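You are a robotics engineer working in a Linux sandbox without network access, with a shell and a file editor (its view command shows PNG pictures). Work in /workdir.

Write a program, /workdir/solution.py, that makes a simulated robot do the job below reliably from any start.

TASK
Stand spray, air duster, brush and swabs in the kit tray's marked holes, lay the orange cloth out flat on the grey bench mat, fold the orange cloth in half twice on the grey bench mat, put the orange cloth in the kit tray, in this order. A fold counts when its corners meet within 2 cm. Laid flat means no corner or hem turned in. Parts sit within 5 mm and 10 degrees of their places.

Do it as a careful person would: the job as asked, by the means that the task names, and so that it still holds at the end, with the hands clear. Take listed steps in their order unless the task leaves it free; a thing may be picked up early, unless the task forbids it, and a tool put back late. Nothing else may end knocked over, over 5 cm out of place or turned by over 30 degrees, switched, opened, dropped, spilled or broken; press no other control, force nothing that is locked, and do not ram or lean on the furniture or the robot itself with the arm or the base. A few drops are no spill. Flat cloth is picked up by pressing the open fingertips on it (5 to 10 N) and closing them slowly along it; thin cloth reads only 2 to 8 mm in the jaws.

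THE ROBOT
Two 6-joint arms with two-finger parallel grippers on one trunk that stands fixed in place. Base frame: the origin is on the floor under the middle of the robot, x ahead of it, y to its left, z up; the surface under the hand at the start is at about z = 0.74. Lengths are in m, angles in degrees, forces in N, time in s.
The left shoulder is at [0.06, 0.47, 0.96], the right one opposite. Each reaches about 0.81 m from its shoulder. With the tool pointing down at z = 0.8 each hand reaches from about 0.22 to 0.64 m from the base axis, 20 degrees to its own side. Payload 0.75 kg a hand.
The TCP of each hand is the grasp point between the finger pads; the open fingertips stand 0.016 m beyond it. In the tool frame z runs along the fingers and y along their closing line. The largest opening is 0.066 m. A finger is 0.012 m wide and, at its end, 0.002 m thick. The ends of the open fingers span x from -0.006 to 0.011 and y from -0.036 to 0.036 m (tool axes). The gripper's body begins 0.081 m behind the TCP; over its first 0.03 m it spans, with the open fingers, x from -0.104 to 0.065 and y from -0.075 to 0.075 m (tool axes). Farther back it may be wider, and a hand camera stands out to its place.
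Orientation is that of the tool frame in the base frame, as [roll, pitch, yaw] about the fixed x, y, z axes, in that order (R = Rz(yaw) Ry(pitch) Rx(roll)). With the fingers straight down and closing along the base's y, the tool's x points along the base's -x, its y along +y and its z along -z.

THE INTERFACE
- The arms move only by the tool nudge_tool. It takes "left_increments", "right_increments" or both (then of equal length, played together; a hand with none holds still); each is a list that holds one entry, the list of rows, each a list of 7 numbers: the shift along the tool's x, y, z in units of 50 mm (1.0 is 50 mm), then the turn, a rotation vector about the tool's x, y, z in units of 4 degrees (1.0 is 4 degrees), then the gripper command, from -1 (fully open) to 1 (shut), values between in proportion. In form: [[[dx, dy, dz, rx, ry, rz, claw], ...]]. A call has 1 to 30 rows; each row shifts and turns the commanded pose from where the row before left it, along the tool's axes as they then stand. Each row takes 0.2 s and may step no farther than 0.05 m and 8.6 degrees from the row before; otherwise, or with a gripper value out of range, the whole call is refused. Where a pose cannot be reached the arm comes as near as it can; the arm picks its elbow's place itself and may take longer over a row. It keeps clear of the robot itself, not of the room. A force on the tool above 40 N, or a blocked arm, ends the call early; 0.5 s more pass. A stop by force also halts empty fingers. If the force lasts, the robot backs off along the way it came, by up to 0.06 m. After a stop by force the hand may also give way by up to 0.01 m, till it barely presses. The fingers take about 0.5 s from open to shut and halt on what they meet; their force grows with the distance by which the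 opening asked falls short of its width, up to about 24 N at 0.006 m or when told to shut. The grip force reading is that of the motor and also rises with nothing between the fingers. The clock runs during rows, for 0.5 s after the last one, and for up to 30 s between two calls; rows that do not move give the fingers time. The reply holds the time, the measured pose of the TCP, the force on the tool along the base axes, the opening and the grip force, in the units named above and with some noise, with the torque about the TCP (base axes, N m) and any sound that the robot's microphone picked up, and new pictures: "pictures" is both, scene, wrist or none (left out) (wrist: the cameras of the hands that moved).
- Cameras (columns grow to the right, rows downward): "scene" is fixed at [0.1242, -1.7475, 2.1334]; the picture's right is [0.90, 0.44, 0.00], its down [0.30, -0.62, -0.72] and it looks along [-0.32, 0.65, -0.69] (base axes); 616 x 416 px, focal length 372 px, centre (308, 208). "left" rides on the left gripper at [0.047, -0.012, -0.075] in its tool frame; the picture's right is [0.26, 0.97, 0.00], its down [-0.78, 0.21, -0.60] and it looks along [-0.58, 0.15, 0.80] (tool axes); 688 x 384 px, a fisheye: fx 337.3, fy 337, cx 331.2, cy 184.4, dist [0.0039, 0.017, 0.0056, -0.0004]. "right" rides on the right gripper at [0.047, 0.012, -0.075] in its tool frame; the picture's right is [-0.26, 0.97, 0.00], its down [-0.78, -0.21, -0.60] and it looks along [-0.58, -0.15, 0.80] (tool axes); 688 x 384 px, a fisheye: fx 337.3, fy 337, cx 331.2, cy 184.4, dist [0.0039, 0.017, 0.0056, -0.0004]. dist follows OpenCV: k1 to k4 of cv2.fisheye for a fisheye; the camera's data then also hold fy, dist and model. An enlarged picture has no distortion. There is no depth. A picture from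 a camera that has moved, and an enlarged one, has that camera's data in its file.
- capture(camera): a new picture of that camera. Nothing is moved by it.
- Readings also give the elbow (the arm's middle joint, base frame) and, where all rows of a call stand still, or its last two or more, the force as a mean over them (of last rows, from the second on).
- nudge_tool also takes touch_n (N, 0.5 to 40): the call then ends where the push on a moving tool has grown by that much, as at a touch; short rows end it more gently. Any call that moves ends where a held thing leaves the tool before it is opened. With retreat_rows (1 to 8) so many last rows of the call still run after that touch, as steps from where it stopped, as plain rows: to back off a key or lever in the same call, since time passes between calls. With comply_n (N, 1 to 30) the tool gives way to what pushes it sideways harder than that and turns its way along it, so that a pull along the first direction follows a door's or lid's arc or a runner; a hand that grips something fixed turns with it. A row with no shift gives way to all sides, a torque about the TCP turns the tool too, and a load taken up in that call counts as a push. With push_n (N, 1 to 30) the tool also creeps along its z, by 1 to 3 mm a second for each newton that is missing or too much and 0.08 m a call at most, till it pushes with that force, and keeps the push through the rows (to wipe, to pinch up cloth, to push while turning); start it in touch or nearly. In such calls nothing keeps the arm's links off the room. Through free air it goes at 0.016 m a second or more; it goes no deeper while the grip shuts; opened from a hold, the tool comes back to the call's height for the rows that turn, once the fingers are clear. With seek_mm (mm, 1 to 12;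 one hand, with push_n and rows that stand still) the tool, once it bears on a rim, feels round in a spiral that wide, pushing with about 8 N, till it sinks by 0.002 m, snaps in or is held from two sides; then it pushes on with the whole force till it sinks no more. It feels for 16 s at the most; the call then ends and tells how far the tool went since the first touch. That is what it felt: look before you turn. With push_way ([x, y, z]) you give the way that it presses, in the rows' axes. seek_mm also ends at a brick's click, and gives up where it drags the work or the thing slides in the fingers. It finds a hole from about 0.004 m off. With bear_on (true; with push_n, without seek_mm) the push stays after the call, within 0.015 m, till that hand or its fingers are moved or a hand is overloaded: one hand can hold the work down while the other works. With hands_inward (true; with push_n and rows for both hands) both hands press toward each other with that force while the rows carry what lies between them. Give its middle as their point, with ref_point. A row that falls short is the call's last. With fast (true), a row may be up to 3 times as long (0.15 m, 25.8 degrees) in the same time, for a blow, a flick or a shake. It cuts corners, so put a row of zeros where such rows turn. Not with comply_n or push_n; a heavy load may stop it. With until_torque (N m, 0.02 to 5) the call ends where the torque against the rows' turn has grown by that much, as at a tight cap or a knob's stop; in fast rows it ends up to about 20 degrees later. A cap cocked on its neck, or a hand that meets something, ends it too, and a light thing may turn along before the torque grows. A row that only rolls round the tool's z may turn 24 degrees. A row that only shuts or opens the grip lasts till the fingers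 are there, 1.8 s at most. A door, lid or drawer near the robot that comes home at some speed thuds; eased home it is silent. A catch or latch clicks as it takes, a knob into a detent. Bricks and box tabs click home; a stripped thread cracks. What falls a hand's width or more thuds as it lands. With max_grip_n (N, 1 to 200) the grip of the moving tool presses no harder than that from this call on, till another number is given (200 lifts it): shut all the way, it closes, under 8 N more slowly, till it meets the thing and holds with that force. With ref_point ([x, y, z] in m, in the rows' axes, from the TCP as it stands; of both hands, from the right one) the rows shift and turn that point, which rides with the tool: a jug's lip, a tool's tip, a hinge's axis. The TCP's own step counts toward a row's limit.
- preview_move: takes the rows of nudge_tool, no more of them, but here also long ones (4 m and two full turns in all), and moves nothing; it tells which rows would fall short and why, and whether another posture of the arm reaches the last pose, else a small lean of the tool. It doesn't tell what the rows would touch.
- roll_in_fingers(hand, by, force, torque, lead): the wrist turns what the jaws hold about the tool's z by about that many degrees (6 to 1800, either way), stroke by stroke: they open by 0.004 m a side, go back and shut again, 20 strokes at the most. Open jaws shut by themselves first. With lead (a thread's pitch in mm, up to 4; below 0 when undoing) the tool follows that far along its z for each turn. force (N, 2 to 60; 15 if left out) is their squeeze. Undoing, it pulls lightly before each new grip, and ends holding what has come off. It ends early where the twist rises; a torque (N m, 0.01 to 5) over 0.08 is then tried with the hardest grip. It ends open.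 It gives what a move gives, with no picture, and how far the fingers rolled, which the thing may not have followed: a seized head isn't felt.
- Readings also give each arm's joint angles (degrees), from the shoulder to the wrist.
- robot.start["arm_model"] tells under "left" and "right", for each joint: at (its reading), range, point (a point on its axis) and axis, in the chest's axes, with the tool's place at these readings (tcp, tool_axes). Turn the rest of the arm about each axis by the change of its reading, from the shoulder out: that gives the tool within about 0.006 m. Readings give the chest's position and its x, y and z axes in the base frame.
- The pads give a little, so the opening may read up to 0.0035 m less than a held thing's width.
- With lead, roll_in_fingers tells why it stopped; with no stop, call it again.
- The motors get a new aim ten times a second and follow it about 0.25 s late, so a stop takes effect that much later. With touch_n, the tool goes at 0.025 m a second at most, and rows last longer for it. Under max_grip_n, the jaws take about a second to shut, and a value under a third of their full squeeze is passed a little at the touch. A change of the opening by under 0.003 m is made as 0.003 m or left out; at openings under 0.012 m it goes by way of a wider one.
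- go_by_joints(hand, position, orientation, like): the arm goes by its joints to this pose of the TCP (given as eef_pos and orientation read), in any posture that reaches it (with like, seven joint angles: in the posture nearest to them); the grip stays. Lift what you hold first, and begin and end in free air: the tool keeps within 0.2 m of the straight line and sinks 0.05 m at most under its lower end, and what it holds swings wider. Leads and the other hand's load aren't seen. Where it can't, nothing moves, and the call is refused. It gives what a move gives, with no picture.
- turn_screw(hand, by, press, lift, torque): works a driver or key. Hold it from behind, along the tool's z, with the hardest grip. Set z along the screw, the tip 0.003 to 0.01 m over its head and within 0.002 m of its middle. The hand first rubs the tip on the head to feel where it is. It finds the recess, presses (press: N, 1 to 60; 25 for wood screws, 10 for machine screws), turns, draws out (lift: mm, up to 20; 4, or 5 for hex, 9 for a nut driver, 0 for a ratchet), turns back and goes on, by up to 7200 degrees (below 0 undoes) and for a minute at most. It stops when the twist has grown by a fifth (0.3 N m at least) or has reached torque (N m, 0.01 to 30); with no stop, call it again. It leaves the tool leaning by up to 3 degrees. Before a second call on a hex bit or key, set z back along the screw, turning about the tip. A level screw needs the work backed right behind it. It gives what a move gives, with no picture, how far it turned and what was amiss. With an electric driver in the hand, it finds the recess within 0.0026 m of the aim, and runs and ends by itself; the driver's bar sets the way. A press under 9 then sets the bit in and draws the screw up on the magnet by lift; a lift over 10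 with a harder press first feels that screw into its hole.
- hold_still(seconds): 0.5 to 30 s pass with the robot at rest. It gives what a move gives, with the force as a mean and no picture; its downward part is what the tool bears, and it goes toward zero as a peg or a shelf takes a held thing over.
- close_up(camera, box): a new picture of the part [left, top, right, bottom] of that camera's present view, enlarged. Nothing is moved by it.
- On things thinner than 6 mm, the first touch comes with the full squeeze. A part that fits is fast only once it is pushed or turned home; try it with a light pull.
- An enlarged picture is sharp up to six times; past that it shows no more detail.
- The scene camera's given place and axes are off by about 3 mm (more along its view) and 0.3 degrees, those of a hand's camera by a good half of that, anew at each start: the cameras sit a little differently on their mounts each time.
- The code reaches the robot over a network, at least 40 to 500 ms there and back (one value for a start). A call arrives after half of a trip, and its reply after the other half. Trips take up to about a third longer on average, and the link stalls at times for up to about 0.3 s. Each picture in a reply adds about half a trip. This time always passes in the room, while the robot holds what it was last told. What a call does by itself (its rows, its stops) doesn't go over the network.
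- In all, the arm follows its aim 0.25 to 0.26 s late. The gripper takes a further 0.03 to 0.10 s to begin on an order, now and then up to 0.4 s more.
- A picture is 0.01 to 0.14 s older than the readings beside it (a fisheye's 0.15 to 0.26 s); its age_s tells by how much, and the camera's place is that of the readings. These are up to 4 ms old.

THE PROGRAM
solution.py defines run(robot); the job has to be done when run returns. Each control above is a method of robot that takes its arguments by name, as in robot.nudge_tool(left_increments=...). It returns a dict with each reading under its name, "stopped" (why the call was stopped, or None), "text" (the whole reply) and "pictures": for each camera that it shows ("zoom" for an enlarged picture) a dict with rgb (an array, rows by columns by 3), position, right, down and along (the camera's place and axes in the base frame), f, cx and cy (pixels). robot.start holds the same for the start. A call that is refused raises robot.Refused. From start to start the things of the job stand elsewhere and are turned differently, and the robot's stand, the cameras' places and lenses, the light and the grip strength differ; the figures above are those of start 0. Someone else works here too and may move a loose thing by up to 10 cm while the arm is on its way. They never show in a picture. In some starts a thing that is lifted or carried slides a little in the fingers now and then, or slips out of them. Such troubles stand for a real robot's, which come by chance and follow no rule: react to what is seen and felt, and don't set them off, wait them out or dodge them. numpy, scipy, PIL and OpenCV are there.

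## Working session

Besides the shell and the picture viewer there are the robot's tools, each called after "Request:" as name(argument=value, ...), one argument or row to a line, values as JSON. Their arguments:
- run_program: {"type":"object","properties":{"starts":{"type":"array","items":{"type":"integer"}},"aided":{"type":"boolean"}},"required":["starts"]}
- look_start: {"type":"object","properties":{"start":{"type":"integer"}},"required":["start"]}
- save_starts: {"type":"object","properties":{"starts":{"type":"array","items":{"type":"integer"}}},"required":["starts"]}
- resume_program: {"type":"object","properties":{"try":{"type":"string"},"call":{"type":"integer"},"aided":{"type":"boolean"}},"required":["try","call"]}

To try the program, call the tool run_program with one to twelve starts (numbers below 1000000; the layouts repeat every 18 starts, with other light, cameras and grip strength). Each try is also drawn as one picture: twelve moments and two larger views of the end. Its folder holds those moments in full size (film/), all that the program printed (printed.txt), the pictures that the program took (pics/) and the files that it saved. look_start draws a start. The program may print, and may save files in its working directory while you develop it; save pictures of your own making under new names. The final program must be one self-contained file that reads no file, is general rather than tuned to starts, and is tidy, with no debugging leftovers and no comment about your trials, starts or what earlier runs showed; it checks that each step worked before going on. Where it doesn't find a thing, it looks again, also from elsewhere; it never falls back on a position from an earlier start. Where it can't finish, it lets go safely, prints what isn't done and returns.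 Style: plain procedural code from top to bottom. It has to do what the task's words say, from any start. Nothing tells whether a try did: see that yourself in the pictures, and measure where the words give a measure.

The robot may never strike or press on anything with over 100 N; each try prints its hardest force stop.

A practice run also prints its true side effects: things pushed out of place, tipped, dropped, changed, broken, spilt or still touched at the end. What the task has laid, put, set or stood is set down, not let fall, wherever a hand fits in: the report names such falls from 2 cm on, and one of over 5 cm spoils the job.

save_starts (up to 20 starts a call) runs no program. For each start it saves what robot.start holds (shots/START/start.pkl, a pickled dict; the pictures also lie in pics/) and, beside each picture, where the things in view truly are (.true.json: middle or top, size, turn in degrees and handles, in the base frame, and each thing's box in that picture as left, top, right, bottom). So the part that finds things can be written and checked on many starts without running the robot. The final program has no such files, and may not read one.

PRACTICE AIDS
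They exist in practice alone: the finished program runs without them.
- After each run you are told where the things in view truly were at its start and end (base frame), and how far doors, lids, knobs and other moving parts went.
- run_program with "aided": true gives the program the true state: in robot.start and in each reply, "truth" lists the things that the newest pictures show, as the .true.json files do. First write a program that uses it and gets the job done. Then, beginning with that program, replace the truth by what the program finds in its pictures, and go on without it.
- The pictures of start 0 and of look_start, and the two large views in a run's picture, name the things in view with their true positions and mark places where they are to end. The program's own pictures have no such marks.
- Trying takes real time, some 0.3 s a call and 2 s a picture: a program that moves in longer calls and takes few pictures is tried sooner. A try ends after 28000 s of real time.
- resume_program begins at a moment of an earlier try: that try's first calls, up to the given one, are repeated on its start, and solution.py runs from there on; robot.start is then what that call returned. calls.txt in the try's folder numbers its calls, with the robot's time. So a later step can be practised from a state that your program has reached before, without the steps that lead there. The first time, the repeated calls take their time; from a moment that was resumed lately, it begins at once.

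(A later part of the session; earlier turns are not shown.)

View /workdir/pics/m.png

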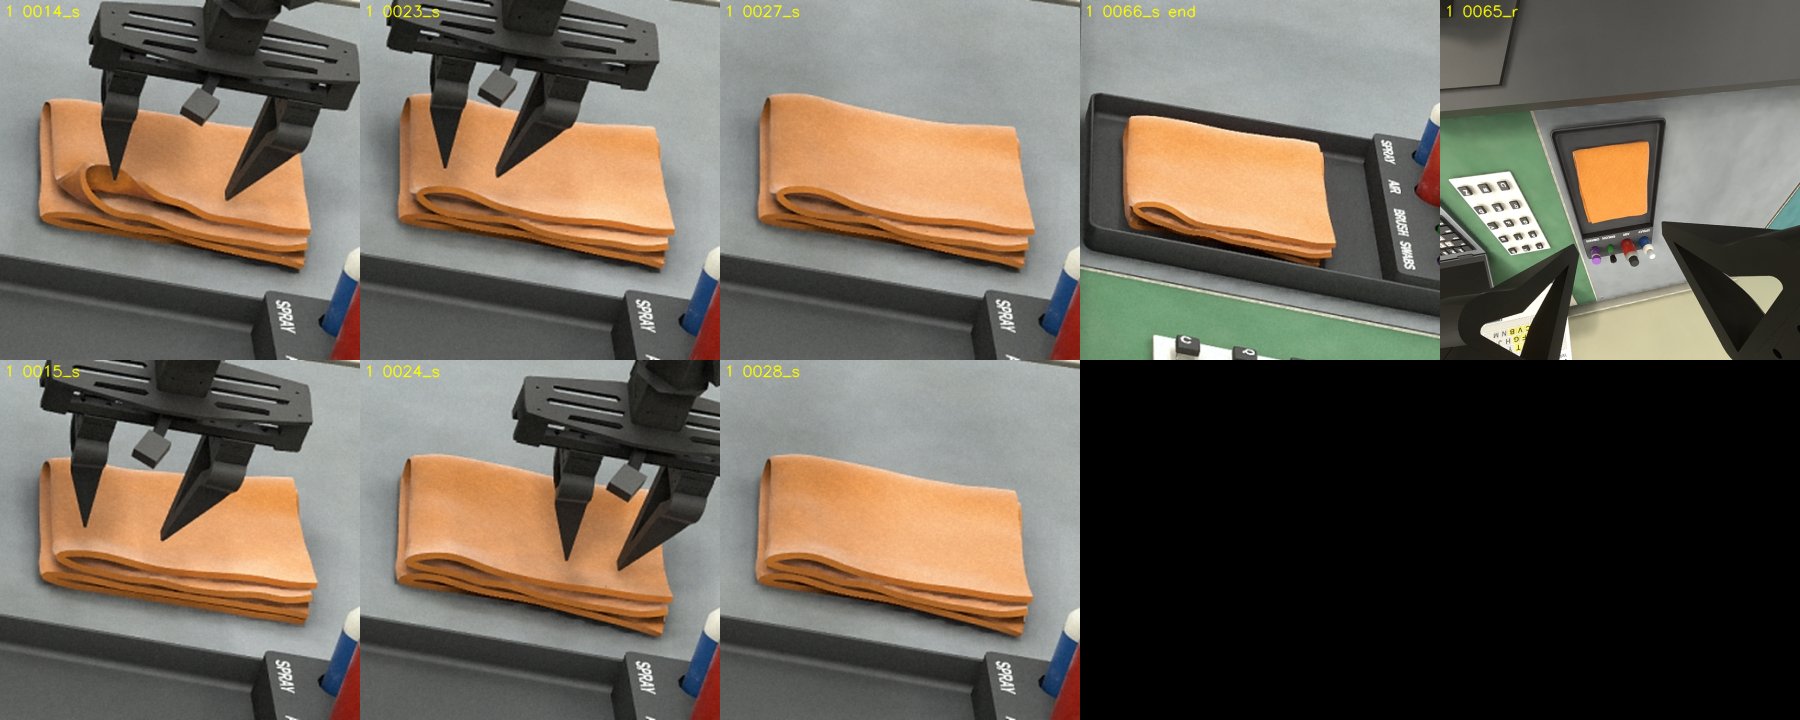

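```bash
cd /workdir && wc -l dev/src/*.py && cat dev/src/p65*.py dev/src/p70*.py dev/src/p80*.py
```

```text
   195 dev/src/p10_base.py
   100 dev/src/p20_move.py
   353 dev/src/p30_look.py
    34 dev/src/p35_survey.py
   186 dev/src/p40_things.py
   147 dev/src/p45_room.py
   438 dev/src/p50_items.py
    73 dev/src/p60_outline.py
   289 dev/src/p65_pinch.py
   347 dev/src/p70_cloth.py
    59 dev/src/p80_run.py
  2221 total
# ---------------------------------------------------------------- handling cloth
# Here a hand's place is that of its fingertips, with the tool's axes.

FINGERTIP = np.array([0.0035, 0, TIP])
WRIST_POINTS = box_points((-0.03, 0.03), (-0.03, 0.03), (-0.23, -0.11))[::3]
ABOVE_ALL = 0.90
PINCH = 0.045


def tip(hand):
    position, axes = pose(hand)
    return position + axes @ FINGERTIP


def tip_pose(point, axes):
    return np.asarray(point, float) - axes @ FINGERTIP, axes


def leaning(hand, point, axes):
    """The pose with the fingertips at a point and the tool leant toward the shoulder no more than reach asks."""
    hinge = np.cross(unit(at_height(point - SHOULDER[hand], 0)), UP)
    options = []
    for lean in np.radians(sorted(range(-30, 76, 2), key=lambda angle: abs(angle - 0.1))):
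        goal = tip_pose(point, turn(hinge * lean) @ axes)
        options.append((ease(hand, *goal), goal))
        if options[-1][0] > 2:
            break
    return max(options, key=lambda option: option[0])[1]


def glide(paths, step=0.035, rest=0):
    """Takes the fingertips of one hand or both through lists of places, leaning the tools as reach asks."""
    last = {hand: (tip(hand), pose(hand)[1]) for hand in paths}
    poses = {hand: [] for hand in paths}
    for goals in zip(*paths.values()):
        goals = {hand: (np.asarray(point, float), axes) for hand, (point, axes) in zip(paths, goals)}
        count = 1 + int(max(max(norm(point - last[hand][0]) / (1.9 * step),
                                norm(tool_angles(hand, axes) - tool_angles(hand, last[hand][1])) / 14)
                            for hand, (point, axes) in goals.items()))
        for hand, goal in goals.items():
            poses[hand] += [leaning(hand, *each) for each in between(hand, last[hand], goal, np.arange(1, count + 1) / count)]
        last = goals
    for _ in range(4):
        stopped = move(poses, step, rest)
        if not stopped:
            return
        # Cloth that shifts in the jaws ends a call, though it may well be held still.
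        if "left the tool" not in stopped:
            break
        done = np.argmin(sum(norm([position - pose(hand)[0] for position, _ in path]) for hand, path in poses.items()))
        poses = {hand: path[done:] for hand, path in poses.items()}
    raise Missed(stopped)


def steer(paths, step=0.025):
    """Like glide, but step by step, each making up for what the joints' friction held back."""
    last = {hand: (tip(hand), pose(hand)[1]) for hand in paths}
    for goals in zip(*paths.values()):
        goals = dict(zip(paths, goals))
        count = 1 + int(max(max(norm(point - last[hand][0]) / step, norm(turn_between(last[hand][1], axes)) / 0.12)
                            for hand, (point, axes) in goals.items()))
        for share in np.arange(1, count + 1) / count:
            rows = {}
            for hand, goal in goals.items():
                wanted = motor_pose(hand, *leaning(hand, *between(hand, last[hand], goal, [share])[0]))
                rows[hand] = rows_toward(hand, wanted, world.jaws[hand])
            stopped = send(rows)
            if stopped and "left the tool" not in stopped:
                raise Missed(stopped)
        pat("steer")  #DEV
        last = goals


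def rows_toward(hand, wanted, width, least=2):
    """Rows that shift and turn the command by as much as the reading is off a pose in motor terms."""
    (position, axes), now = world.command[hand], reading(hand)
    shift, twist = wanted[0] - now[0], turn_between(now[1], wanted[1])
    count = max(least, 1 + int(max(norm(shift) / 0.04, norm(twist) / 0.13)))
    return [(position + part * shift, turn(part * twist) @ axes, world.jaws[hand] + part * (width - world.jaws[hand]))
            for part in np.arange(1, count + 1) / count]


def hands_gap(left, right):
    clouds = [swept(np.vstack([hand_points(0.03)[::2], WRIST_POINTS]), [each])[0] for each in (left, right)]
    return norm(clouds[0][:, None] - clouds[1]).min()


def watching(hand, centre, distance):
    """A place from which the hand's camera has a point in the middle of what the fingers leave free."""
    hinge = np.cross(unit(at_height(centre - SHOULDER[hand], 0) - [0.1, 0, 0]), UP)
    for lean in range(14, 50, 2):
        axes = turn(hinge * np.radians(lean)) @ tool(-10 * SIDE[hand])
        position = centre - axes @ (CAMERA + [-0.1 * distance, 0, distance])
        if ease(hand, position, axes) > 3:
            break
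    return position + axes @ FINGERTIP, axes


def watch(centre, distance, hands=HANDS):
    """Pictures of a place on the bench from above."""
    paths = {}
    for hand in hands:
        world.jaws[hand] = OPEN
        paths[hand] = [(at_height(tip(hand), max(tip(hand)[2], ABOVE_ALL)), pose(hand)[1]),
                       watching(hand, at_height(centre, TABLE) + [0, 0.045 * SIDE[hand], 0], distance)]
    glide(paths, 0.045, rest=2)
    return [look(hand, OVERVIEW) for hand in hands]


def see_cloth(centre, layers=1, distance=0.47):
    """The cloth's silhouette; where it isn't wholly in view, the hands look from elsewhere too."""
    views = []
    for places in (STOCK_LOOKS, SURVEY[1:5], SECOND_SURVEY):
        DEV.tag = "layers%d" % layers  #DEV
        views += watch(centre, distance)
        DEV.tag = ""  #DEV
        shape = silhouette(views, TABLE + 0.004 * layers)
        if shape is None:
            views += look_round(places)
            shape = silhouette(views, TABLE + 0.004 * layers)
        if shape is not None:
            report(shape)  #DEV
            if shape.whole or places is SECOND_SURVEY:
                return shape
            centre, distance = shape.middle, 0.5
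    raise Failed("the orange cloth was not found")


def bear_down(hands, newtons):
    """Lowers the fingertips until they press with about this force."""
    for _ in range(12):
        rows = {}
        for hand in hands:
            short = newtons - force(hand)[2]
            if short > 0.2 * newtons:
                position, axes = world.command[hand]
                way = UP + 0.5 * unit(at_height(position - SHOULDER[hand], 0)) * (short > 2.5 and force(hand)[2] > 2.5)
                rows[hand] = [(position - way * min(0.004, short * 0.0006), axes, world.jaws[hand])]
        if not rows:
            return
        send(rows)


def hover(goals, z):
    """Brings the fingertips to just over their places, from straight above."""
    paths = {}
    for hand, (point, axes) in goals.items():
        level = max(tip(hand)[2], z + 0.02) if norm((tip(hand) - point)[:2]) < 0.07 else ABOVE_ALL
        paths[hand] = [(at_height(tip(hand), max(tip(hand)[2], level)), pose(hand)[1]),
                       (at_height(point, min(level, ABOVE_ALL)), axes), (at_height(point, min(level, z + 0.05)), axes)]
    glide(paths, 0.04)
    poses = {hand: tip_pose(at_height(point, z), axes) for hand, (point, axes) in goals.items()}
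    stopped = move({hand: [(position + 0.008 * UP, axes)] for hand, (position, axes) in poses.items()}, 0.02)
    if stopped or move({hand: [(position + (position - pose(hand)[0]) * [1, 1, 0], axes)]
                        for hand, (position, axes) in poses.items()}, 0.02):
        raise Missed("the way down to the cloth is blocked")


def shut(hands, push):
    """Shuts the jaws slowly while they press on the cloth."""
    for _ in range(4):
        bear_down(hands, push)
        widths = [*np.arange(max(opening(hand) for hand in hands) - 0.005, 0.011, -0.005), 0.0]
        if not send({hand: [(*world.command[hand], width) for width in widths] for hand in hands}):
            return


def holds_cloth(hand):
    return 0.0012 < opening(hand) < 0.03


def pinch(goals, width=PINCH, push=9, layers=1):
    """Pinches up the cloth at the given places and lifts it a little."""
    for more in range(3):
        for hand in goals:
            world.jaws[hand] = min(width + 0.007 * more, OPEN)
        hover(goals, TABLE + 0.006 * layers)
        bear_down(goals, push + 2 * more)
        log("down", [(hand, (tip(hand) - at_height(goals[hand][0], TABLE)) * 1000, force(hand)[2]) for hand in goals])  #DEV
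        shut(goals, push + 2 * more)
        glide({hand: [(tip(hand) + 0.025 * UP, axes)] for hand, (_, axes) in goals.items()}, 0.012)
        log("pinched", [opening(hand) for hand in goals])  #DEV
        goals = {hand: goal for hand, goal in goals.items() if not holds_cloth(hand)}
        if not goals:
            return
    raise Missed("the cloth could not be pinched")


def unpinch(hands, width=0.035, back=0.05):
    """Opens the jaws gently and draws them back, then up, off the cloth."""
    for hand in hands:
        world.jaws[hand] = max(opening(hand), 0.008)
    set_jaws({hand: width for hand in hands}, rows=round(width / 0.007))
    glide({hand: [(tip(hand) - back * pose(hand)[1][:, 2] + (0.055 - back) * UP, pose(hand)[1])] for hand in hands}, 0.015)


# How a folded cloth is scooped: how far the lower fingertip is under its edge, the opening, and the tool's lean.
SCOOP = [(-0.01, 0.05, 26), (0.0, 0.042, 28), (0.009, 0.033, 30), (0.018, 0.023, 32), (0.027, 0.013, 32)]


def scoop(hand, edge, outward):
    """Takes all layers at an edge: one fingertip slides under them along the mat while the other comes down on top."""
    places = [(edge - under * outward + (width / 2 + 0.001) * (np.sin(np.radians(lean)) * UP - np.cos(np.radians(lean)) * outward),
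               tool(bearing(outward * SIDE[hand]) - 90, 0, -SIDE[hand] * lean)) for under, width, lean in SCOOP]
    poses = [motor_pose(hand, *tip_pose(*place)) for place in places]
    world.jaws[hand] = SCOOP[0][1]
    hover({hand: places[0]}, places[0][0][2] + 0.003)
    for before, (position, axes), (_, width, _) in zip(poses, poses[1:], SCOOP[1:]):
        bear_down([hand], 4)
        height = reading(hand)[0][2] + position[2] - before[0][2]
        send({hand: rows_toward(hand, (at_height(position, height), axes), width, 3)})
    set_jaws({hand: 0.0}, rest=2)
    log("scooped", opening(hand), (tip(hand) - edge) * 1000)  #DEV
    if not holds_cloth(hand):
        raise Missed("the folded cloth could not be taken")


def stroke(plan, width, layers=1, step=0.04):
    """Slides the fingertips of one hand or both from a start to an end, pressing lightly. They stay down."""
    for hand in plan:
        world.jaws[hand] = width
    hover({hand: (start, axes) for hand, (start, _, axes) in plan.items()}, TABLE + 0.003 * (layers + 1))
    for _ in range(10):
        bear_down(plan, 4)
        paths = {}
        log("stroke", [(((end - tip(hand))[:2] * 1000).round(1).tolist(), round(float(tip(hand)[2]) * 1000, 1), float(force(hand)[2])) for hand, (_, end, _) in plan.items()], truth_now() if layers > 1 else "")  #DEV
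        for hand, (start, end, _) in plan.items():
            way, rest = unit(end - start), at_height(end - tip(hand), 0)
            if rest @ way > 0.1 * norm(end - start):
                position, axes = true_pose(hand, *world.command[hand])
                shift = way * min(rest @ way + 0.001, step) + 0.7 * (rest - way * (rest @ way))
                paths[hand] = [(position + shift + np.clip(force(hand)[2] - 6, 0, 5) * 0.0006 * UP, axes)]
        if not paths or move(paths, 0.01):
            return


def drop_cloth():
    """Lowers whatever cloth is still held as far as there is room, and lets go of it."""
    for hand in HANDS:
        if world.jaws[hand] == 0:
            for drop in np.arange(tip(hand)[2] - TABLE - 0.03, 0, -0.02):
                goal = leaning(hand, tip(hand) - drop * UP, pose(hand)[1])
                if ease(hand, *goal) > 0 and route_margin(hand, [pose(hand), goal], hand_points(OPEN), None) > -0.01:
                    move({hand: [goal]}, 0.02)
                    break
    set_jaws({hand: max(world.jaws[hand], PINCH) for hand in HANDS}, rows=3)


def feasible(hand, poses, width):
    """Whether a hand with this opening can take these poses, clear of everything but the cloth."""
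    return (min(ease(hand, position + lift * UP, axes) for position, axes in poses for lift in (0, 0.02)) > 3
            and room(swept(np.vstack([hand_points(width), WRIST_POINTS]), poses)).min() > 0.012)


def pinches(hand, shape, point, hem):
    """Ways to pinch the cloth close to a point of its outline, the best first: those that close across the hem."""
    near = level_grid(point[:2] - 0.06, point[:2] + 0.06, TABLE, CELL).reshape(-1, 3)
    found = []
    for yaw in np.arange(-165, 166, 15) - 45 * SIDE[hand]:
        half = heading(yaw + 90) * PINCH / 2
        fits = near[np.minimum(depth_in(shape, near + half), depth_in(shape, near - half)) > 0.009]
        if not len(fits):
            continue
        centre = fits[np.argmin(norm(fits - point))]
        for pitch in (0, 10, -10, 20, -20, 30, 40):
            goal = tip_pose(centre, tool(yaw, pitch))
            if feasible(hand, [goal], PINCH + 0.01):
                cost = (norm(centre - point) + 0.025 * (heading(yaw + 90) @ unit(hem)) ** 2 + 0.0001 * abs(pitch - 5)
                        + 0.00008 * max(0, abs(yaw + 45 * SIDE[hand]) - 60))
                found.append(Bag(cost=cost, point=centre, yaw=yaw, axes=goal[1], tips=(centre + half, centre - half)))
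                break
    return sorted(found, key=lambda each: each.cost)


def abreast(frame, way, holds):
    """Paths for both hands along a frame's x, one to each side.

    A row of the way: x, z, half their span, and the pitch; x and pitch are for both hands or a pair.
    """
    return {hand: [(to_base(frame, (np.resize(x, 2)[index], SIDE[hand] * half, z)),
                    turn(UP * frame[2]) @ turn((0, -np.radians(np.resize(pitch, 2)[index]), 0)) @ holds[hand])
                   for x, z, half, pitch in way] for index, hand in enumerate(HANDS)}


def carry_cloth(frame, way, holds, step=0.03, rest=0):
    glide(abreast(frame, way, holds), step, rest)
    log("carried", [opening(hand) for hand in HANDS], [(tip(hand) * 1000).round().astype(int).tolist() for hand in HANDS], truth_now())  #DEV


# ---------------------------------------------------------------- laying the cloth out

def tray_side():
    """The y of the tray's left side."""
    return to_base(world.tray, box_points(*((-half, half) for half in TRAY_HALF), (0, 0)))[:, 1].max()


def work_centre():
    return np.array([0.43, max(0.0, tray_side() + 0.21), TABLE])


def plan_lift(shape, hem):
    """The best pinches for both hands at the ends of a stretch of the outline, or None."""
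    plans = []
    for ends in (hem.ends, hem.ends[::-1]):
        if abs(90 - bearing(ends[0] - ends[1]) % 360) > 120 and bearing(ends[0] - ends[1]) % 360 < 330:
            continue
< truncated lines 320-398 >
                glide({hand: [(at_height(grip.point, high), grip.axes), (at_height(end, high), grip.axes),
                              (at_height(end, TABLE + 0.018), grip.axes)]}, 0.025)
                unpinch([hand])
                return
    raise Failed("no hand can get at the orange cloth")


def on_mat(shape):
    return (abs(to_frame(world.mat, shape.outline)[:, :2]) < MAT_HALF).all() and room(shape.outline + 0.01 * UP).min() > 0


def lies_flat(shape, slack):
    """Whether the cloth lies square to the robot as a full square, with no corner or hem turned in."""
    form = four_corners(shape)
    return (on_mat(shape) and abs(form.turned) < 20
            and shape.cover > 0.95 - 2 * slack and form.bends.min() > 61 - 500 * slack and form.dent < 0.012 + slack
            and form.sides.min() > CLOTH - 0.013 - slack and form.diagonals.min() > np.sqrt(2) * CLOTH - 0.014 - slack)


def lay_anew(shape, tried):
    """Lifts the cloth by its likeliest hem and lays it, or else fetches it nearer. Returns where the held hem lies."""
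    hems = likely_hems(shape)
    # A stretch that was held last time, or missed, without the cloth coming open is less likely a hem.
    for hem in hems:
        hem.score -= (norm(tried[:, :, None] - hem.ends).min(1).max(1) < 0.07).sum() * (0.08 if shape.cover < 0.85 else 0.02)
    hems = sorted(hems, key=lambda hem: -hem.score)[:5]
    value, plan = -1, None
    for hem in hems:
        option = plan_lift(shape, hem) if hem.score - 0.03 > value else None
        if option and hem.score - option.loss > value:
            value, plan = hem.score - option.loss, option
    log("hems", [(round(float(each.score), 3), each.ends[:, :2].round(3).tolist()) for each in hems[:3]], value, plan and (round(float(plan.swing)), bool(plan.outward), float(plan.half), [(g.point[:2].round(3).tolist(), int(g.yaw)) for g in plan.grips.values()]))  #DEV
    if plan is None or (value < hems[0].score - 0.09 and norm(shape.middle - work_centre()) > 0.06 and not world.fetched):
        world.fetched = True
        fetch(shape)
        return tried[:0]
    world.fetched = False
    try:
        return lift_and_lay(plan)[None]
    except Missed as trouble:
        log("MISSED", trouble)  #DEV
        drop_cloth()
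        return np.vstack([tried, [[grip.point for grip in plan.grips.values()]]])


def lay_out(shape):
    """Lays the cloth anew and strokes it out until it is flat. Returns its silhouette."""
    tried, strokes, world.fetched = np.empty((0, 2, 3)), 0, False
    for attempt in range(30):
        if lies_flat(shape, 0.001 * np.clip(attempt - 5, 0, 8)) and len(plan_first_fold(shape)) == 2:
            return shape
        DEV.attempts = getattr(DEV, "attempts", 0) + 1  #DEV
        if DEV.attempts > DEV.cap: break  #DEV
        plan = plan_stroke(shape) if strokes < 3 else None
        try:
            if plan:
                strokes += 1
                log("STROKE", [(a[:2].round(3).tolist(), b[:2].round(3).tolist(), tool_angles(h, c).round().tolist()) for h, (a, b, c) in plan.items()])  #DEV
                stroke_out(plan)
            else:
                strokes, tried = 0, lay_anew(shape, tried)
        except Missed as trouble:
            log("MISSED", trouble)  #DEV
            drop_cloth()
        shape = see_cloth(work_centre())
    raise Failed("the orange cloth could not be laid out flat")


# ---------------------------------------------------------------- folding
# Each fold is made by pinching both ends of its line, so that the halves hang side by side, and
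# drawing them out over the mat. The half that ends on top tends to come out longer.

def on_outline(shape, point, way):
    """Where the outline crosses the line that goes from inside through a point."""
    line = point + np.arange(-0.03, 0.03, 0.0005)[:, None] * way
    return line[max(np.count_nonzero(depth_in(shape, line) > CELL / 2) - 1, 0)]


def plan_first_fold(shape):
    """The pinches at the middles of the left and the right hem, as far as the hands can get there."""
    corners, plan = four_corners(shape).corners, {}
    middles = {"right": corners[:2].mean(0), "left": corners[2:].mean(0)}
    across = unit(middles["left"] - middles["right"])
    for hand, pitch in product(HANDS, (8, 16, 24, 32)):
        point = on_outline(shape, middles[hand], across * SIDE[hand]) - 0.018 * SIDE[hand] * across
        axes = tool(bearing(-SIDE[hand] * across), pitch)
        if hand not in plan and feasible(hand, [tip_pose(point, axes)], 0.05):
            plan[hand] = point, axes
    return plan


def frame_between(left, right):
    """The frame midway between two points, with the first on its left."""
    return (*(left + right)[:2] / 2, np.radians(bearing(left - right) - 90))


def fold_first(shape):
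    """Folds the flat cloth into a strip that lies along x, its open side to the left. Returns its silhouette."""
    plan = plan_first_fold(shape)
    pinch(plan, 0.05)
    log("held", [(tip(hand) * 1000).round().astype(int).tolist() for hand in HANDS], truth_now())  #DEV
    holds, half = {hand: tool(-90 * SIDE[hand], 8) for hand in HANDS}, CLOTH / 2 - 0.011
    carry_cloth(frame_between(*(plan[hand][0] for hand in HANDS)), [(0, 0.84, half, 0), (0, 0.91, half, 0)], holds, 0.025)
    there = (0.42, max(tray_side() + 0.215, min(0.11, world.mat[1] + MAT_HALF[1] - 0.135)), -np.pi / 2)
    carry_cloth((0.43, there[1], -np.pi / 4), [(-0.02, 0.915, half, 0)], holds)
    carry_cloth(there, [(-0.1, 0.91, half, 0)], holds, rest=3)
    holds["left"] = tool(-90, -20)
    carry_cloth(there, [(-0.065, 0.875, half, 0), (0.04, 0.785, half, 0), (0.085, 0.76, half, 0)], holds, 0.025)
    unpinch(HANDS)
    return see_cloth(there, 2, 0.42)


def sides_of(strip):
    """Points on the strip's closed and open side, at a fifth, half and four fifths of its length."""
    corners = four_corners(strip).corners
    across = np.cross(UP, unit(corners[1:3].sum(0) - corners[::3].sum(0)))
    return [np.array([on_outline(strip, near + share * (far - near), way * across) for share in (0.2, 0.5, 0.8)])
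            for near, far, way in ((*corners[:2], -1), (*corners[:1:-1], 1))]


def folded_once(shape):
    form, widths = four_corners(shape), norm(np.subtract(*sides_of(shape)))
    log("widths", widths)  #DEV
    return (on_mat(shape) and abs(form.sides[::2] - CLOTH).max() < 0.014 and 0.14 < widths.min() and widths.max() < 0.169
            and form.dent < 0.014 and form.bulge < 0.022 and abs(form.turned) < 12)


# The fingertips' run-up to the strip's lower hem: how far outside it and how high. They pass over
# the lower layer and push the upper one back.
RUN_UP = [(0.046, 0.05), (0.046, 0.035), (0.039, 0.018), (0.027, 0.010), (0.014, 0.008), (0.0, 0.008)]
PRESSED_LAYER = 0.0024


def outer_hem(point, outward):
    """Where the left hand's camera sees the cloth end, near a point of its outline."""
    steps = np.arange(-0.045, 0.025, 0.0005)
    grid = (at_height(point, TABLE + 0.003) + steps[:, None, None] * outward
            + np.linspace(-0.015, 0.015, 7)[:, None] * np.cross(UP, outward))
    covered = cloth_votes([look("left", NEAR)], grid)[0] > 0.5
    if not covered.any(0).all():
        raise Missed("the cloth's hem is not where it was")
    return point + outward * np.median(np.where(covered, steps[:, None], -1).max(0))


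def take_lower_hem(opened, closed, axes):
    """Pinches the strip's lower layer alone at its open side, while the right hand draws the upper one back.

    A pinch takes only what the fingertips touch; the upper layer rides on the lower.
    """
    across = unit(opened - closed)
    world.jaws["left"] = 0.044
    hover({"left": (opened + 0.03 * across, axes["left"])}, TABLE + 0.004)
    bear_down(["left"], 4)
    floor, inset, drawn = tip("left")[2], 0.011, 0.02
    start = closed + 0.026 * across
    for _ in range(4):
        glide({"left": [(at_height(tip("left"), TABLE + 0.03), axes["left"]), (opened + 0.02 * across + 0.07 * UP, axes["left"])]}, 0.02, rest=2)
        log("hem before", (outer_hem(opened, across) - opened) @ across)  #DEV
        if drawn:
            stroke({"right": (start, start - drawn * across, axes["right"])}, 0.047, 2, 0.015)
            start = at_height(tip("right"), TABLE)
        goal = outer_hem(opened, across) - inset * across
        log("hem after", (goal - opened) @ across + inset, truth_now())  #DEV
        for out, up in RUN_UP:
            settle({"left": tip_pose(at_height(goal + out * across, floor + up), axes["left"])}, tries=1)
        log("slid", (tip("left") - at_height(goal, floor)) * 1000)  #DEV
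        bear_down(["left"], 9)
        layers = round((tip("left")[2] - floor) / PRESSED_LAYER)
        log("lower", layers, (tip("left") - at_height(goal, floor)) * 1000, force("left"), truth_now())  #DEV
        look("left", WIDE)  #DEV
        if layers == 1:
            shut(["left"], 9)
            return
        inset, drawn = (inset + 0.005, 0.0) if layers < 1 else (inset, 0.007)
    raise Missed("the cloth's lower hem could not be bared")


# The second fold is drawn out low and long, the left hand trailing and ahead, which evens the
# ends of the inner and the outer layer: x, z and pitch of the left and the right hand.
SECOND_LAY = [(0.57, 0.895, (20, 18)), (0.44, 0.775, (35, 15)), ((0.406, 0.41), 0.76, (40, 15)),
              ((0.383, 0.395), 0.753, (40, 15)), ((0.356, 0.37), 0.748, (40, 15)), ((0.341, 0.355), 0.748, (40, 15))]


def fold_second(shape):
    """Folds the strip into a square with its closed corner at the near right. Returns its silhouette."""
    note_order()  #DEV
    closed, opened = (side[1] for side in sides_of(shape))
    holds = {"left": tool(-90, 10), "right": tool(-90, -20)}
    axes = {hand: turn(UP * frame_between(opened, closed)[2]) @ holds[hand] for hand in HANDS}
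    log("sides", closed, opened)  #DEV
    take_lower_hem(opened, closed, axes)
    pinch({"right": (tip("right"), axes["right"])}, 0.047, layers=2)
    log("held", [opening(hand) for hand in HANDS], [(tip(hand) * 1000).round().astype(int).tolist() for hand in HANDS], truth_now())  #DEV
    if not holds_cloth("left"):
        raise Missed("the cloth's lower hem could not be pinched")
    half = norm((tip("left") - tip("right"))[:2]) / 2 + 0.003
    carry_cloth(frame_between(*map(tip, HANDS)), [(0, 0.84, half, 0), (0, 0.93, half, 0)], holds, 0.025)
    there = (0.0, max(0.04, tray_side() + 0.195), 0.0)
    carry_cloth(there, [(x, 0.94, half, (20, 18)) for x in (0.605, 0.585)], holds, 0.025)
    film((0.55, there[1], 0.85), 0.15, tag="hang2")  #DEV
    steer(abreast(there, [(x, z, half, pitch) for x, z, pitch in SECOND_LAY], holds))
    look("left", WIDE)  #DEV
    unpinch(HANDS, 0.03, back=0.02)
    return see_cloth((0.44, there[1]), 3, 0.34)


def folded_twice(shape):
    form = four_corners(shape)
    return (0.135 < form.sides.min() and form.sides.max() < 0.172 and form.diagonals.max() < 0.232
            and max(form.dent, form.bulge) < 0.016)


# ---------------------------------------------------------------- putting the cloth in the tray

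# The way of the fingertips in the tray's frame, over its left wall and down across the basin, with the tool's lean.
INTO_TRAY = [((-0.025, 0.22, 0.775), 15), ((-0.042, 0.15, 0.825), 15), ((-0.042, 0.06, 0.835), 15),
             ((-0.042, 0.0, 0.82), 10), ((-0.042, -0.03, 0.79), 5), ((-0.042, -0.055, 0.76), 0)]


def in_tray(shape):
    local = to_frame(world.tray, shape.outline)
    return (local[:, :2] > -np.add(TRAY_HALF, 0.004)).all() and (local[:, :2] < (RACK_X[0] + 0.012, TRAY_HALF[1] + 0.004)).all()


def draw_into_tray(shape):
    """Takes the folded cloth by the middle of its right side and draws it low over the tray's wall.

    It stays flat that way, so its layers keep their places. Returns its silhouette.
    """
    hand, corners = "right", four_corners(shape).corners
    ahead = np.cross(unit(corners[1] - corners[0]), UP)
    park("left")
    scoop(hand, on_outline(shape, corners[:2].mean(0), ahead), ahead)
    pat("scooped")  #DEV
    way = [(to_base(world.tray, point), lean) for point, lean in INTO_TRAY if point[1] < to_frame(world.tray, tip(hand))[1] - 0.035]
    way.insert(0, (at_height(tip(hand) + 0.03 * unit(way[0][0] - tip(hand)), tip(hand)[2] + 0.02), way[0][1]))
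    path, here, tail = [], tip(hand), tip(hand) - 0.09 * ahead
    for point, lean in way:
        for between_them in np.linspace(here, point, 20):
            ahead = unit(at_height(between_them - tail, 0))
            here, tail = between_them, between_them - 0.09 * ahead
        path.append((point, tool(bearing(ahead) % 360 - 270, 0, lean)))
    steer({hand: path}, 0.03)
    unpinch([hand], 0.03)
    views = watch(to_base(world.tray, (-0.04, 0.06, 0)), 0.4, [hand])
    film((world.tray[0] - 0.03, world.tray[1], 0.78), 0.15, "end")  #DEV
    shape = silhouette(views, TABLE + 0.016)
    report(shape)  #DEV
    return shape


# ---------------------------------------------------------------- the job

def fold_cloth(shape):
    """Lays the cloth out and folds it twice, beginning anew where a fold isn't true. Returns its silhouette."""
    for _ in range(6):
        world.done = len(ITEMS)
        shape = lay_out(shape)
        world.done += 1
        log("FLAT")  #DEV
        try:
            shape = fold_first(shape)
            if folded_once(shape):
                log("FOLDED1")  #DEV
                shape = fold_second(shape)
                if on_mat(shape) and folded_twice(shape):
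                    log("FOLDED2")  #DEV
                    world.done += 1
                    return shape
        except Missed as trouble:
            log("MISSED", trouble)  #DEV
            drop_cloth()
            shape = see_cloth(work_centre())
    raise Failed("the orange cloth could not be folded")


def put_cloth_away():
    world.heap = []
    park(*HANDS)
    shape = draw_into_tray(fold_cloth(see_cloth(work_centre())))
    log("END", shape is not None and in_tray(shape), shape is not None and folded_twice(shape))  #DEV
    world.done += 1


def let_go_of_all():
    for hand in list(world.held):
        put_down(hand)
        world.jaws[hand] = OPEN
        move({hand: [pose(hand)]}, rest=3)
    drop_cloth()


def run(robot):
    robot = Spy(robot)  #DEV
    begin(robot)
    steps = ["stand the %s in its hole" % name for name in ITEMS]
    steps += ["lay the cloth out flat", "fold it twice", "put it in the kit tray"]
    try:
        take_stock(calibrate())
        log('calibrated', world.debug, world.mat, world.tray); pickle.dump((world.error, world.mat, world.tray, world.cast), open('cal.pkl', 'wb'))  #DEV
        for name in ITEMS:
            stand_item(name)
            world.done += 1
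        log('ITEMS DONE')  #DEV
        put_cloth_away()
    except (Failed, robot.Refused) as trouble:
        log('FAILED', trouble)  #DEV
        print("Stopped because %s. Not done: %s." % (trouble, "; ".join(steps[world.done:])))
        let_go_of_all()
    park(*HANDS)
```

```bash
cd /workdir && cat dev/e37.py dev/e38.py && cat dev/devtools.py && cat dev/build.py
```

```text
def order_y():
    t = DEV.truth.get('orange cloth')
    c = mine(t['own_corners']) * 1000
    o = np.argsort(c[:, 1]); right, left = o[:2], o[2:]
    right, left = right[np.argsort(c[right, 2])], left[np.argsort(c[left, 2])]
    log('STRIP upper-lower right', (c[right[1]] - c[right[0]]).round().astype(int), 'left', (c[left[1]] - c[left[0]]).round().astype(int))
    DEV.order = [right[0], right[1], left[1], left[0]]
    log('ORDER', [int(i) for i in DEV.order])


def first_trial(v):
    shape = see_cloth(work_centre())
    plan = plan_first_fold(shape)
    pinch(plan, 0.05)
    holds, half = {hand: tool(-90 * SIDE[hand], 8) for hand in HANDS}, CLOTH / 2 - 0.011
    carry_cloth(frame_between(*(plan[hand][0] for hand in HANDS)), [(0, 0.84, half, 0), (0, 0.91, half, 0)], holds, 0.025)
    there = (0.0, min(max(0.075, tray_side() + 0.255), world.mat[1] + MAT_HALF[1] - 0.175), 0.0)
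    carry_cloth(there, [(x, 0.935, half, 15) for x in (0.555, 0.535)], holds, 0.025)
    steer(abreast(there, [(x, z, half, pitch) for x, z, pitch in v['lay']], holds))
    unpinch(HANDS, 0.03, back=0.02)
    see_cloth((0.40, there[1]), 2, 0.42)
    order_y()


def direct_trial(v):
    shape = see_cloth((0.40, 0.08), 2, 0.42)
    order_y()
    hand, corners = 'left', four_corners(shape).corners
    share = v.get('share', 0.5)
    along = unit(corners[:2].sum(0) - corners[2:].sum(0))
    start = on_outline(shape, corners[3] + share * (corners[2] - corners[3]), -along)
    end = on_outline(shape, corners[0] + share * (corners[1] - corners[0]), along)
    log('ends', start, end)
    park('right')
    scoop(hand, start, -along)
    pat('scooped')
    yaw = bearing(-along) - 90
    length = norm(end - start)
    for back, z, roll in v['way']:
        steer({hand: [(at_height(end - back * along, z), tool(yaw, 0, roll))]}, 0.03)
        film(at_height(tip(hand), 0.78) + [0, 0.04, 0], 0.14)
    world.jaws[hand] = max(opening(hand), 0.008)
    set_jaws({hand: 0.03}, rows=3)
    look(hand, WIDE)
    pat('opened')
    for back, z, roll in v['off']:
        glide({hand: [(at_height(end - back * along, z), tool(yaw, 0, roll))]}, 0.015)
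    pat('released')
    see_cloth((0.39, end[1] + 0.08), 3, 0.34)
    film((0.39, end[1] + 0.07, 0.76), 0.12)
    pat('mat')


def run(robot):
    resumed(robot)
    stock()
    v = variant()
    if 'order' in v: DEV.order = v['order']
    if 'first' in v: first_trial(v['first'])
    if 'direct' in v: direct_trial(v['direct'])
    if 'stow' in v: draw_into_tray(see_cloth((0.39, 0.0), 3, 0.34))
def smooth_trial(v):
    shape = see_cloth((0.39, 0.0), 3, 0.34)
    hand, corners = 'right', four_corners(shape).corners
    ahead = np.cross(unit(corners[1] - corners[0]), UP)
    park('left')
    axes = tool(bearing(ahead) + 180, 10)
    for share, start, end, width, height in v['strokes']:
        edge = corners[0] + share * (corners[1] - corners[0])
        if height:
            world.jaws[hand] = width
            hover({hand: (edge - start * ahead, axes)}, TABLE + height)
            steer({hand: [(at_height(edge - end * ahead, TABLE + height), axes)]}, 0.015)
        else:
            stroke({hand: (edge - start * ahead, edge - end * ahead, axes)}, width, 4, 0.015)
        pat('stroked')
        glide({hand: [(tip(hand) + 0.04 * UP, axes)]}, 0.02)
        pat('lifted')
        film((0.39, edge[1] + 0.07, 0.76), 0.12)
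    see_cloth((0.39, 0.0), 3, 0.34)
    film((0.39, edge[1] + 0.07, 0.76), 0.12)


def run(robot):
    resumed(robot)
    stock()
    v = variant()
    if 'order' in v: DEV.order = v['order']
    if 'way' in v: INTO_TRAY[:] = v['way']
    if 'first' in v: first_trial(v['first'])
    if 'direct' in v: direct_trial(v['direct'])
    if 'smooth' in v: smooth_trial(v['smooth'])
    if 'stow' in v: draw_into_tray(see_cloth((0.39, 0.0), 3, 0.34)); pat('end')

# ================================================================ DEV TOOLS
import os, pickle, time
np.set_printoptions(suppress=True, linewidth=200, precision=4)
DEV = Bag(cap=8, log=None, truth={}, calls=0, scene=None, looks=[], start=None)


def log(*items):
    if DEV.log is None:
        DEV.log = open('log.txt', 'w')
    now = getattr(world, 'reply', {}).get('time_s', 0)
    print('[%d %.0f]' % (DEV.calls, now), *[np.round(x, 4).tolist() if isinstance(x, np.ndarray) else round(float(x), 4) if isinstance(x, (float, np.floating)) else x for x in items], file=DEV.log, flush=True)


class Spy:
    def __init__(self, robot):
        self.inner, self.start, self.Refused = robot, robot.start, robot.Refused
        self.note(robot.start)
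        if 'truth' in robot.start and 'kit tray' not in DEV.truth:
            self.note(robot.capture(camera='scene'))
        DEV.start = int(os.getcwd().rsplit('start', 1)[1].split('_')[0]) if 'start' in os.getcwd() else -1
        DEV.scene = robot.start.get('pictures', {}).get('scene')
        if DEV.scene is None:
            DEV.scene = robot.capture(camera='scene')['pictures']['scene']

    def note(self, reply):
        for thing in reply.get('truth', []):
            DEV.truth['basin' if thing['name'] == 'kit tray' and 'top' in thing else thing['name']] = thing

    def __getattr__(self, name):
        def call(**kw):
            reply = getattr(self.inner, name)(**kw)
            DEV.calls += 1
            self.note(reply)
            if reply.get('stopped'):
                log('STOP', reply['stopped'])
            if name in ('nudge_tool', 'go_by_joints'):
                extra = [l for l in reply['text'].split('\n') if not l.startswith(('left_', 'right_', 'time_s', 'chest', 'stopped', 'truth', 'stops so far')) and 'joints allow' not in l]
                if extra: log('TEXT', ' | '.join(extra)[:400])
            if name == 'close_up':
                picture = reply['pictures']['zoom']
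                state = {k: getattr(world, k, None) for k in ('error', 'mat', 'tray', 'filled', 'cast', 'places', 'held')}
                os.makedirs('looks', exist_ok=True)
                with open('looks/%04d_%s.pkl' % (DEV.calls, kw['camera']), 'wb') as f:
                    pickle.dump(dict(camera=kw['camera'], picture={k: v for k, v in picture.items() if k != 'rgb'},
                                     png=cv2.imencode('.png', np.asarray(picture['rgb'])[..., ::-1], [cv2.IMWRITE_PNG_COMPRESSION, 1])[1],
                                     reply={k: v for k, v in world.reply.items() if k not in ('pictures', 'text', 'truth')},
                                     state=state, truth=dict(DEV.truth), tag=getattr(DEV, 'tag', '')), f)
            return reply
        return call


def gauge():
    if not hasattr(DEV, 'gauge') or getattr(DEV, 'offline', False):
        DEV.gauge = (world.tray[0], world.tray[1], world.mat[2]), at_height(DEV.truth['kit tray']['centre'], 0) - [0, 0.0012, 0]
    return DEV.gauge


def mine(points):
    """True base-frame points in my calibrated frame."""
    return to_base(gauge()[0], np.asarray(points, float) - gauge()[1])


def theirs(points):
    return to_frame(gauge()[0], points) + gauge()[1]


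def film(centre=(0.42, 0.0, 0.88), half=0.28, tag=''):
    s = DEV.scene
    d = np.array(centre) - s['position']; z = d @ s['along']
    u, v = s['cx'] + s['f'] * (d @ s['right']) / z, s['cy'] + s['f'] * (d @ s['down']) / z
    w = s['f'] * half / z
    DEV.tag = tag
    world.robot.close_up(camera='scene', box=[float(max(0, u - w * 1.48)), float(max(0, v - w)), float(min(616, u + w * 1.48)), float(min(416, v + w))])
    DEV.tag = ''
    t = DEV.truth.get('orange cloth')
    if t and world.tray is not None:
        log(tag, 'cloth', np.round(mine(t['own_corners']), 3), t['lies_open'], t['top_z'])


def cached_calibration():
    name = '/workdir/dev/cache/%d.pkl' % DEV.start
    if os.path.exists(name):
        world.error, world.mat, world.tray, world.cast = pickle.load(open(name, 'rb'))
        return None
    views = calibrate()
    log('calibrated', world.debug, world.mat, world.tray)
    pickle.dump((world.error, world.mat, world.tray, world.cast), open('cal.pkl', 'wb'))
    return views


def resumed(robot):
    begin(Spy(robot))
    cached_calibration()
    for hand in HANDS:
        world.jaws[hand] = opening(hand) if opening(hand) > 0.012 else 0.0
        recommand(hand, *reading(hand))


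def truth_now():
    t = DEV.truth.get('orange cloth')
    return (np.round(mine(t['own_corners']) * 1000).astype(int).tolist(), t['lies_open'], t['top_z']) if t else None


def report(shape):
    if shape is None: return log('REPORT none')
    q = four_corners(shape); t = DEV.truth.get('orange cloth'); mm = lambda v: np.round(np.asarray(v) * 1000).astype(int).tolist()
    log('SEEN cover %.2f' % shape.cover, 'mid', mm(shape.middle[:2]), 'sides', mm(q.sides), 'diag', mm(q.diagonals), 'bends', q.bends.round().astype(int), 'dent', mm(q.dent), 'bulge', mm(q.bulge), 'turn %.0f' % q.turned, '' if shape.whole else 'PART')
    if t:
        c = mine(t['own_corners'])
        log('  TRUE', t['lies_open'], 'top', t['top_z'], 'sides', mm(norm((c - np.roll(c, -1, 0))[:, :2])), 'diag', mm(norm((c[:2] - c[2:])[:, :2])), mm(c), 'SPREAD %d' % mm(norm(c[:, None, :2] - c[:, :2]).max()) if t['lies_open'] < 0.36 else '')


def stock():
    world.filled = set(ITEMS)
    world.places = {name: (hole_point(name, TRAY_FLOOR), UP) for name in ITEMS}


def pat(tag=''):
    t = DEV.truth.get('orange cloth')
    if not t: return
    c = mine(t['own_corners']) * 1000
    if not hasattr(DEV, 'order'): DEV.order = list(range(4))
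    c = c[DEV.order]
    m = c.mean(0)
    log('PAT', tag, 'K', m.round().astype(int).tolist(), 'x', (c - m)[:, 0].round().astype(int).tolist(), 'y', (c - m)[:, 1].round().astype(int).tolist(), 'z', (c[:, 2] - TABLE * 1000).round().astype(int).tolist(),
        'SPREAD %d' % norm(c[:, None, :2] - c[:, :2]).max(), t['lies_open'], t['top_z'], 'tips', [(tip(h) * 1000).round().astype(int).tolist() for h in HANDS])


def note_order():
    '''k0 = lower layer's far corner, k1 upper far, k2 upper near, k3 lower near (strip along x)'''
    t = DEV.truth.get('orange cloth')
    if not t: return
    c = mine(t['own_corners']) * 1000
    o = np.argsort(c[:, 0]); near, far = o[:2], o[2:]
    near, far = near[np.argsort(c[near, 2])], far[np.argsort(c[far, 2])]
    DEV.order = [near[0], near[1], far[1], far[0]]
    log('STRIP upper-lower near', (c[near[1]] - c[near[0]]).round().astype(int), 'far', (c[far[1]] - c[far[0]]).round().astype(int))


def variant():
    name = '/workdir/dev/queue.txt'
    items = open(name).read().split('\n')
    open(name, 'w').write('\n'.join(items[1:]))
    log('VARIANT', items[0])
    return eval(items[0])
import sys, glob, os
# build.py out [final] extra_files...
out=sys.argv[1]; final='final' in sys.argv
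extra=[a for a in sys.argv[2:] if a!='final']
txt=''.join(open(f).read() for f in sorted(glob.glob('/workdir/dev/src/p*.py')))
if final:
    txt=''.join(l for l in txt.splitlines(True) if '#DEV' not in l).rstrip()+'\n'
else:
    txt+=open('/workdir/dev/devtools.py').read()
txt+=''.join('\n'+open(f).read() for f in extra)
compile(txt,out,'exec')
open(out,'w').write(txt)
```

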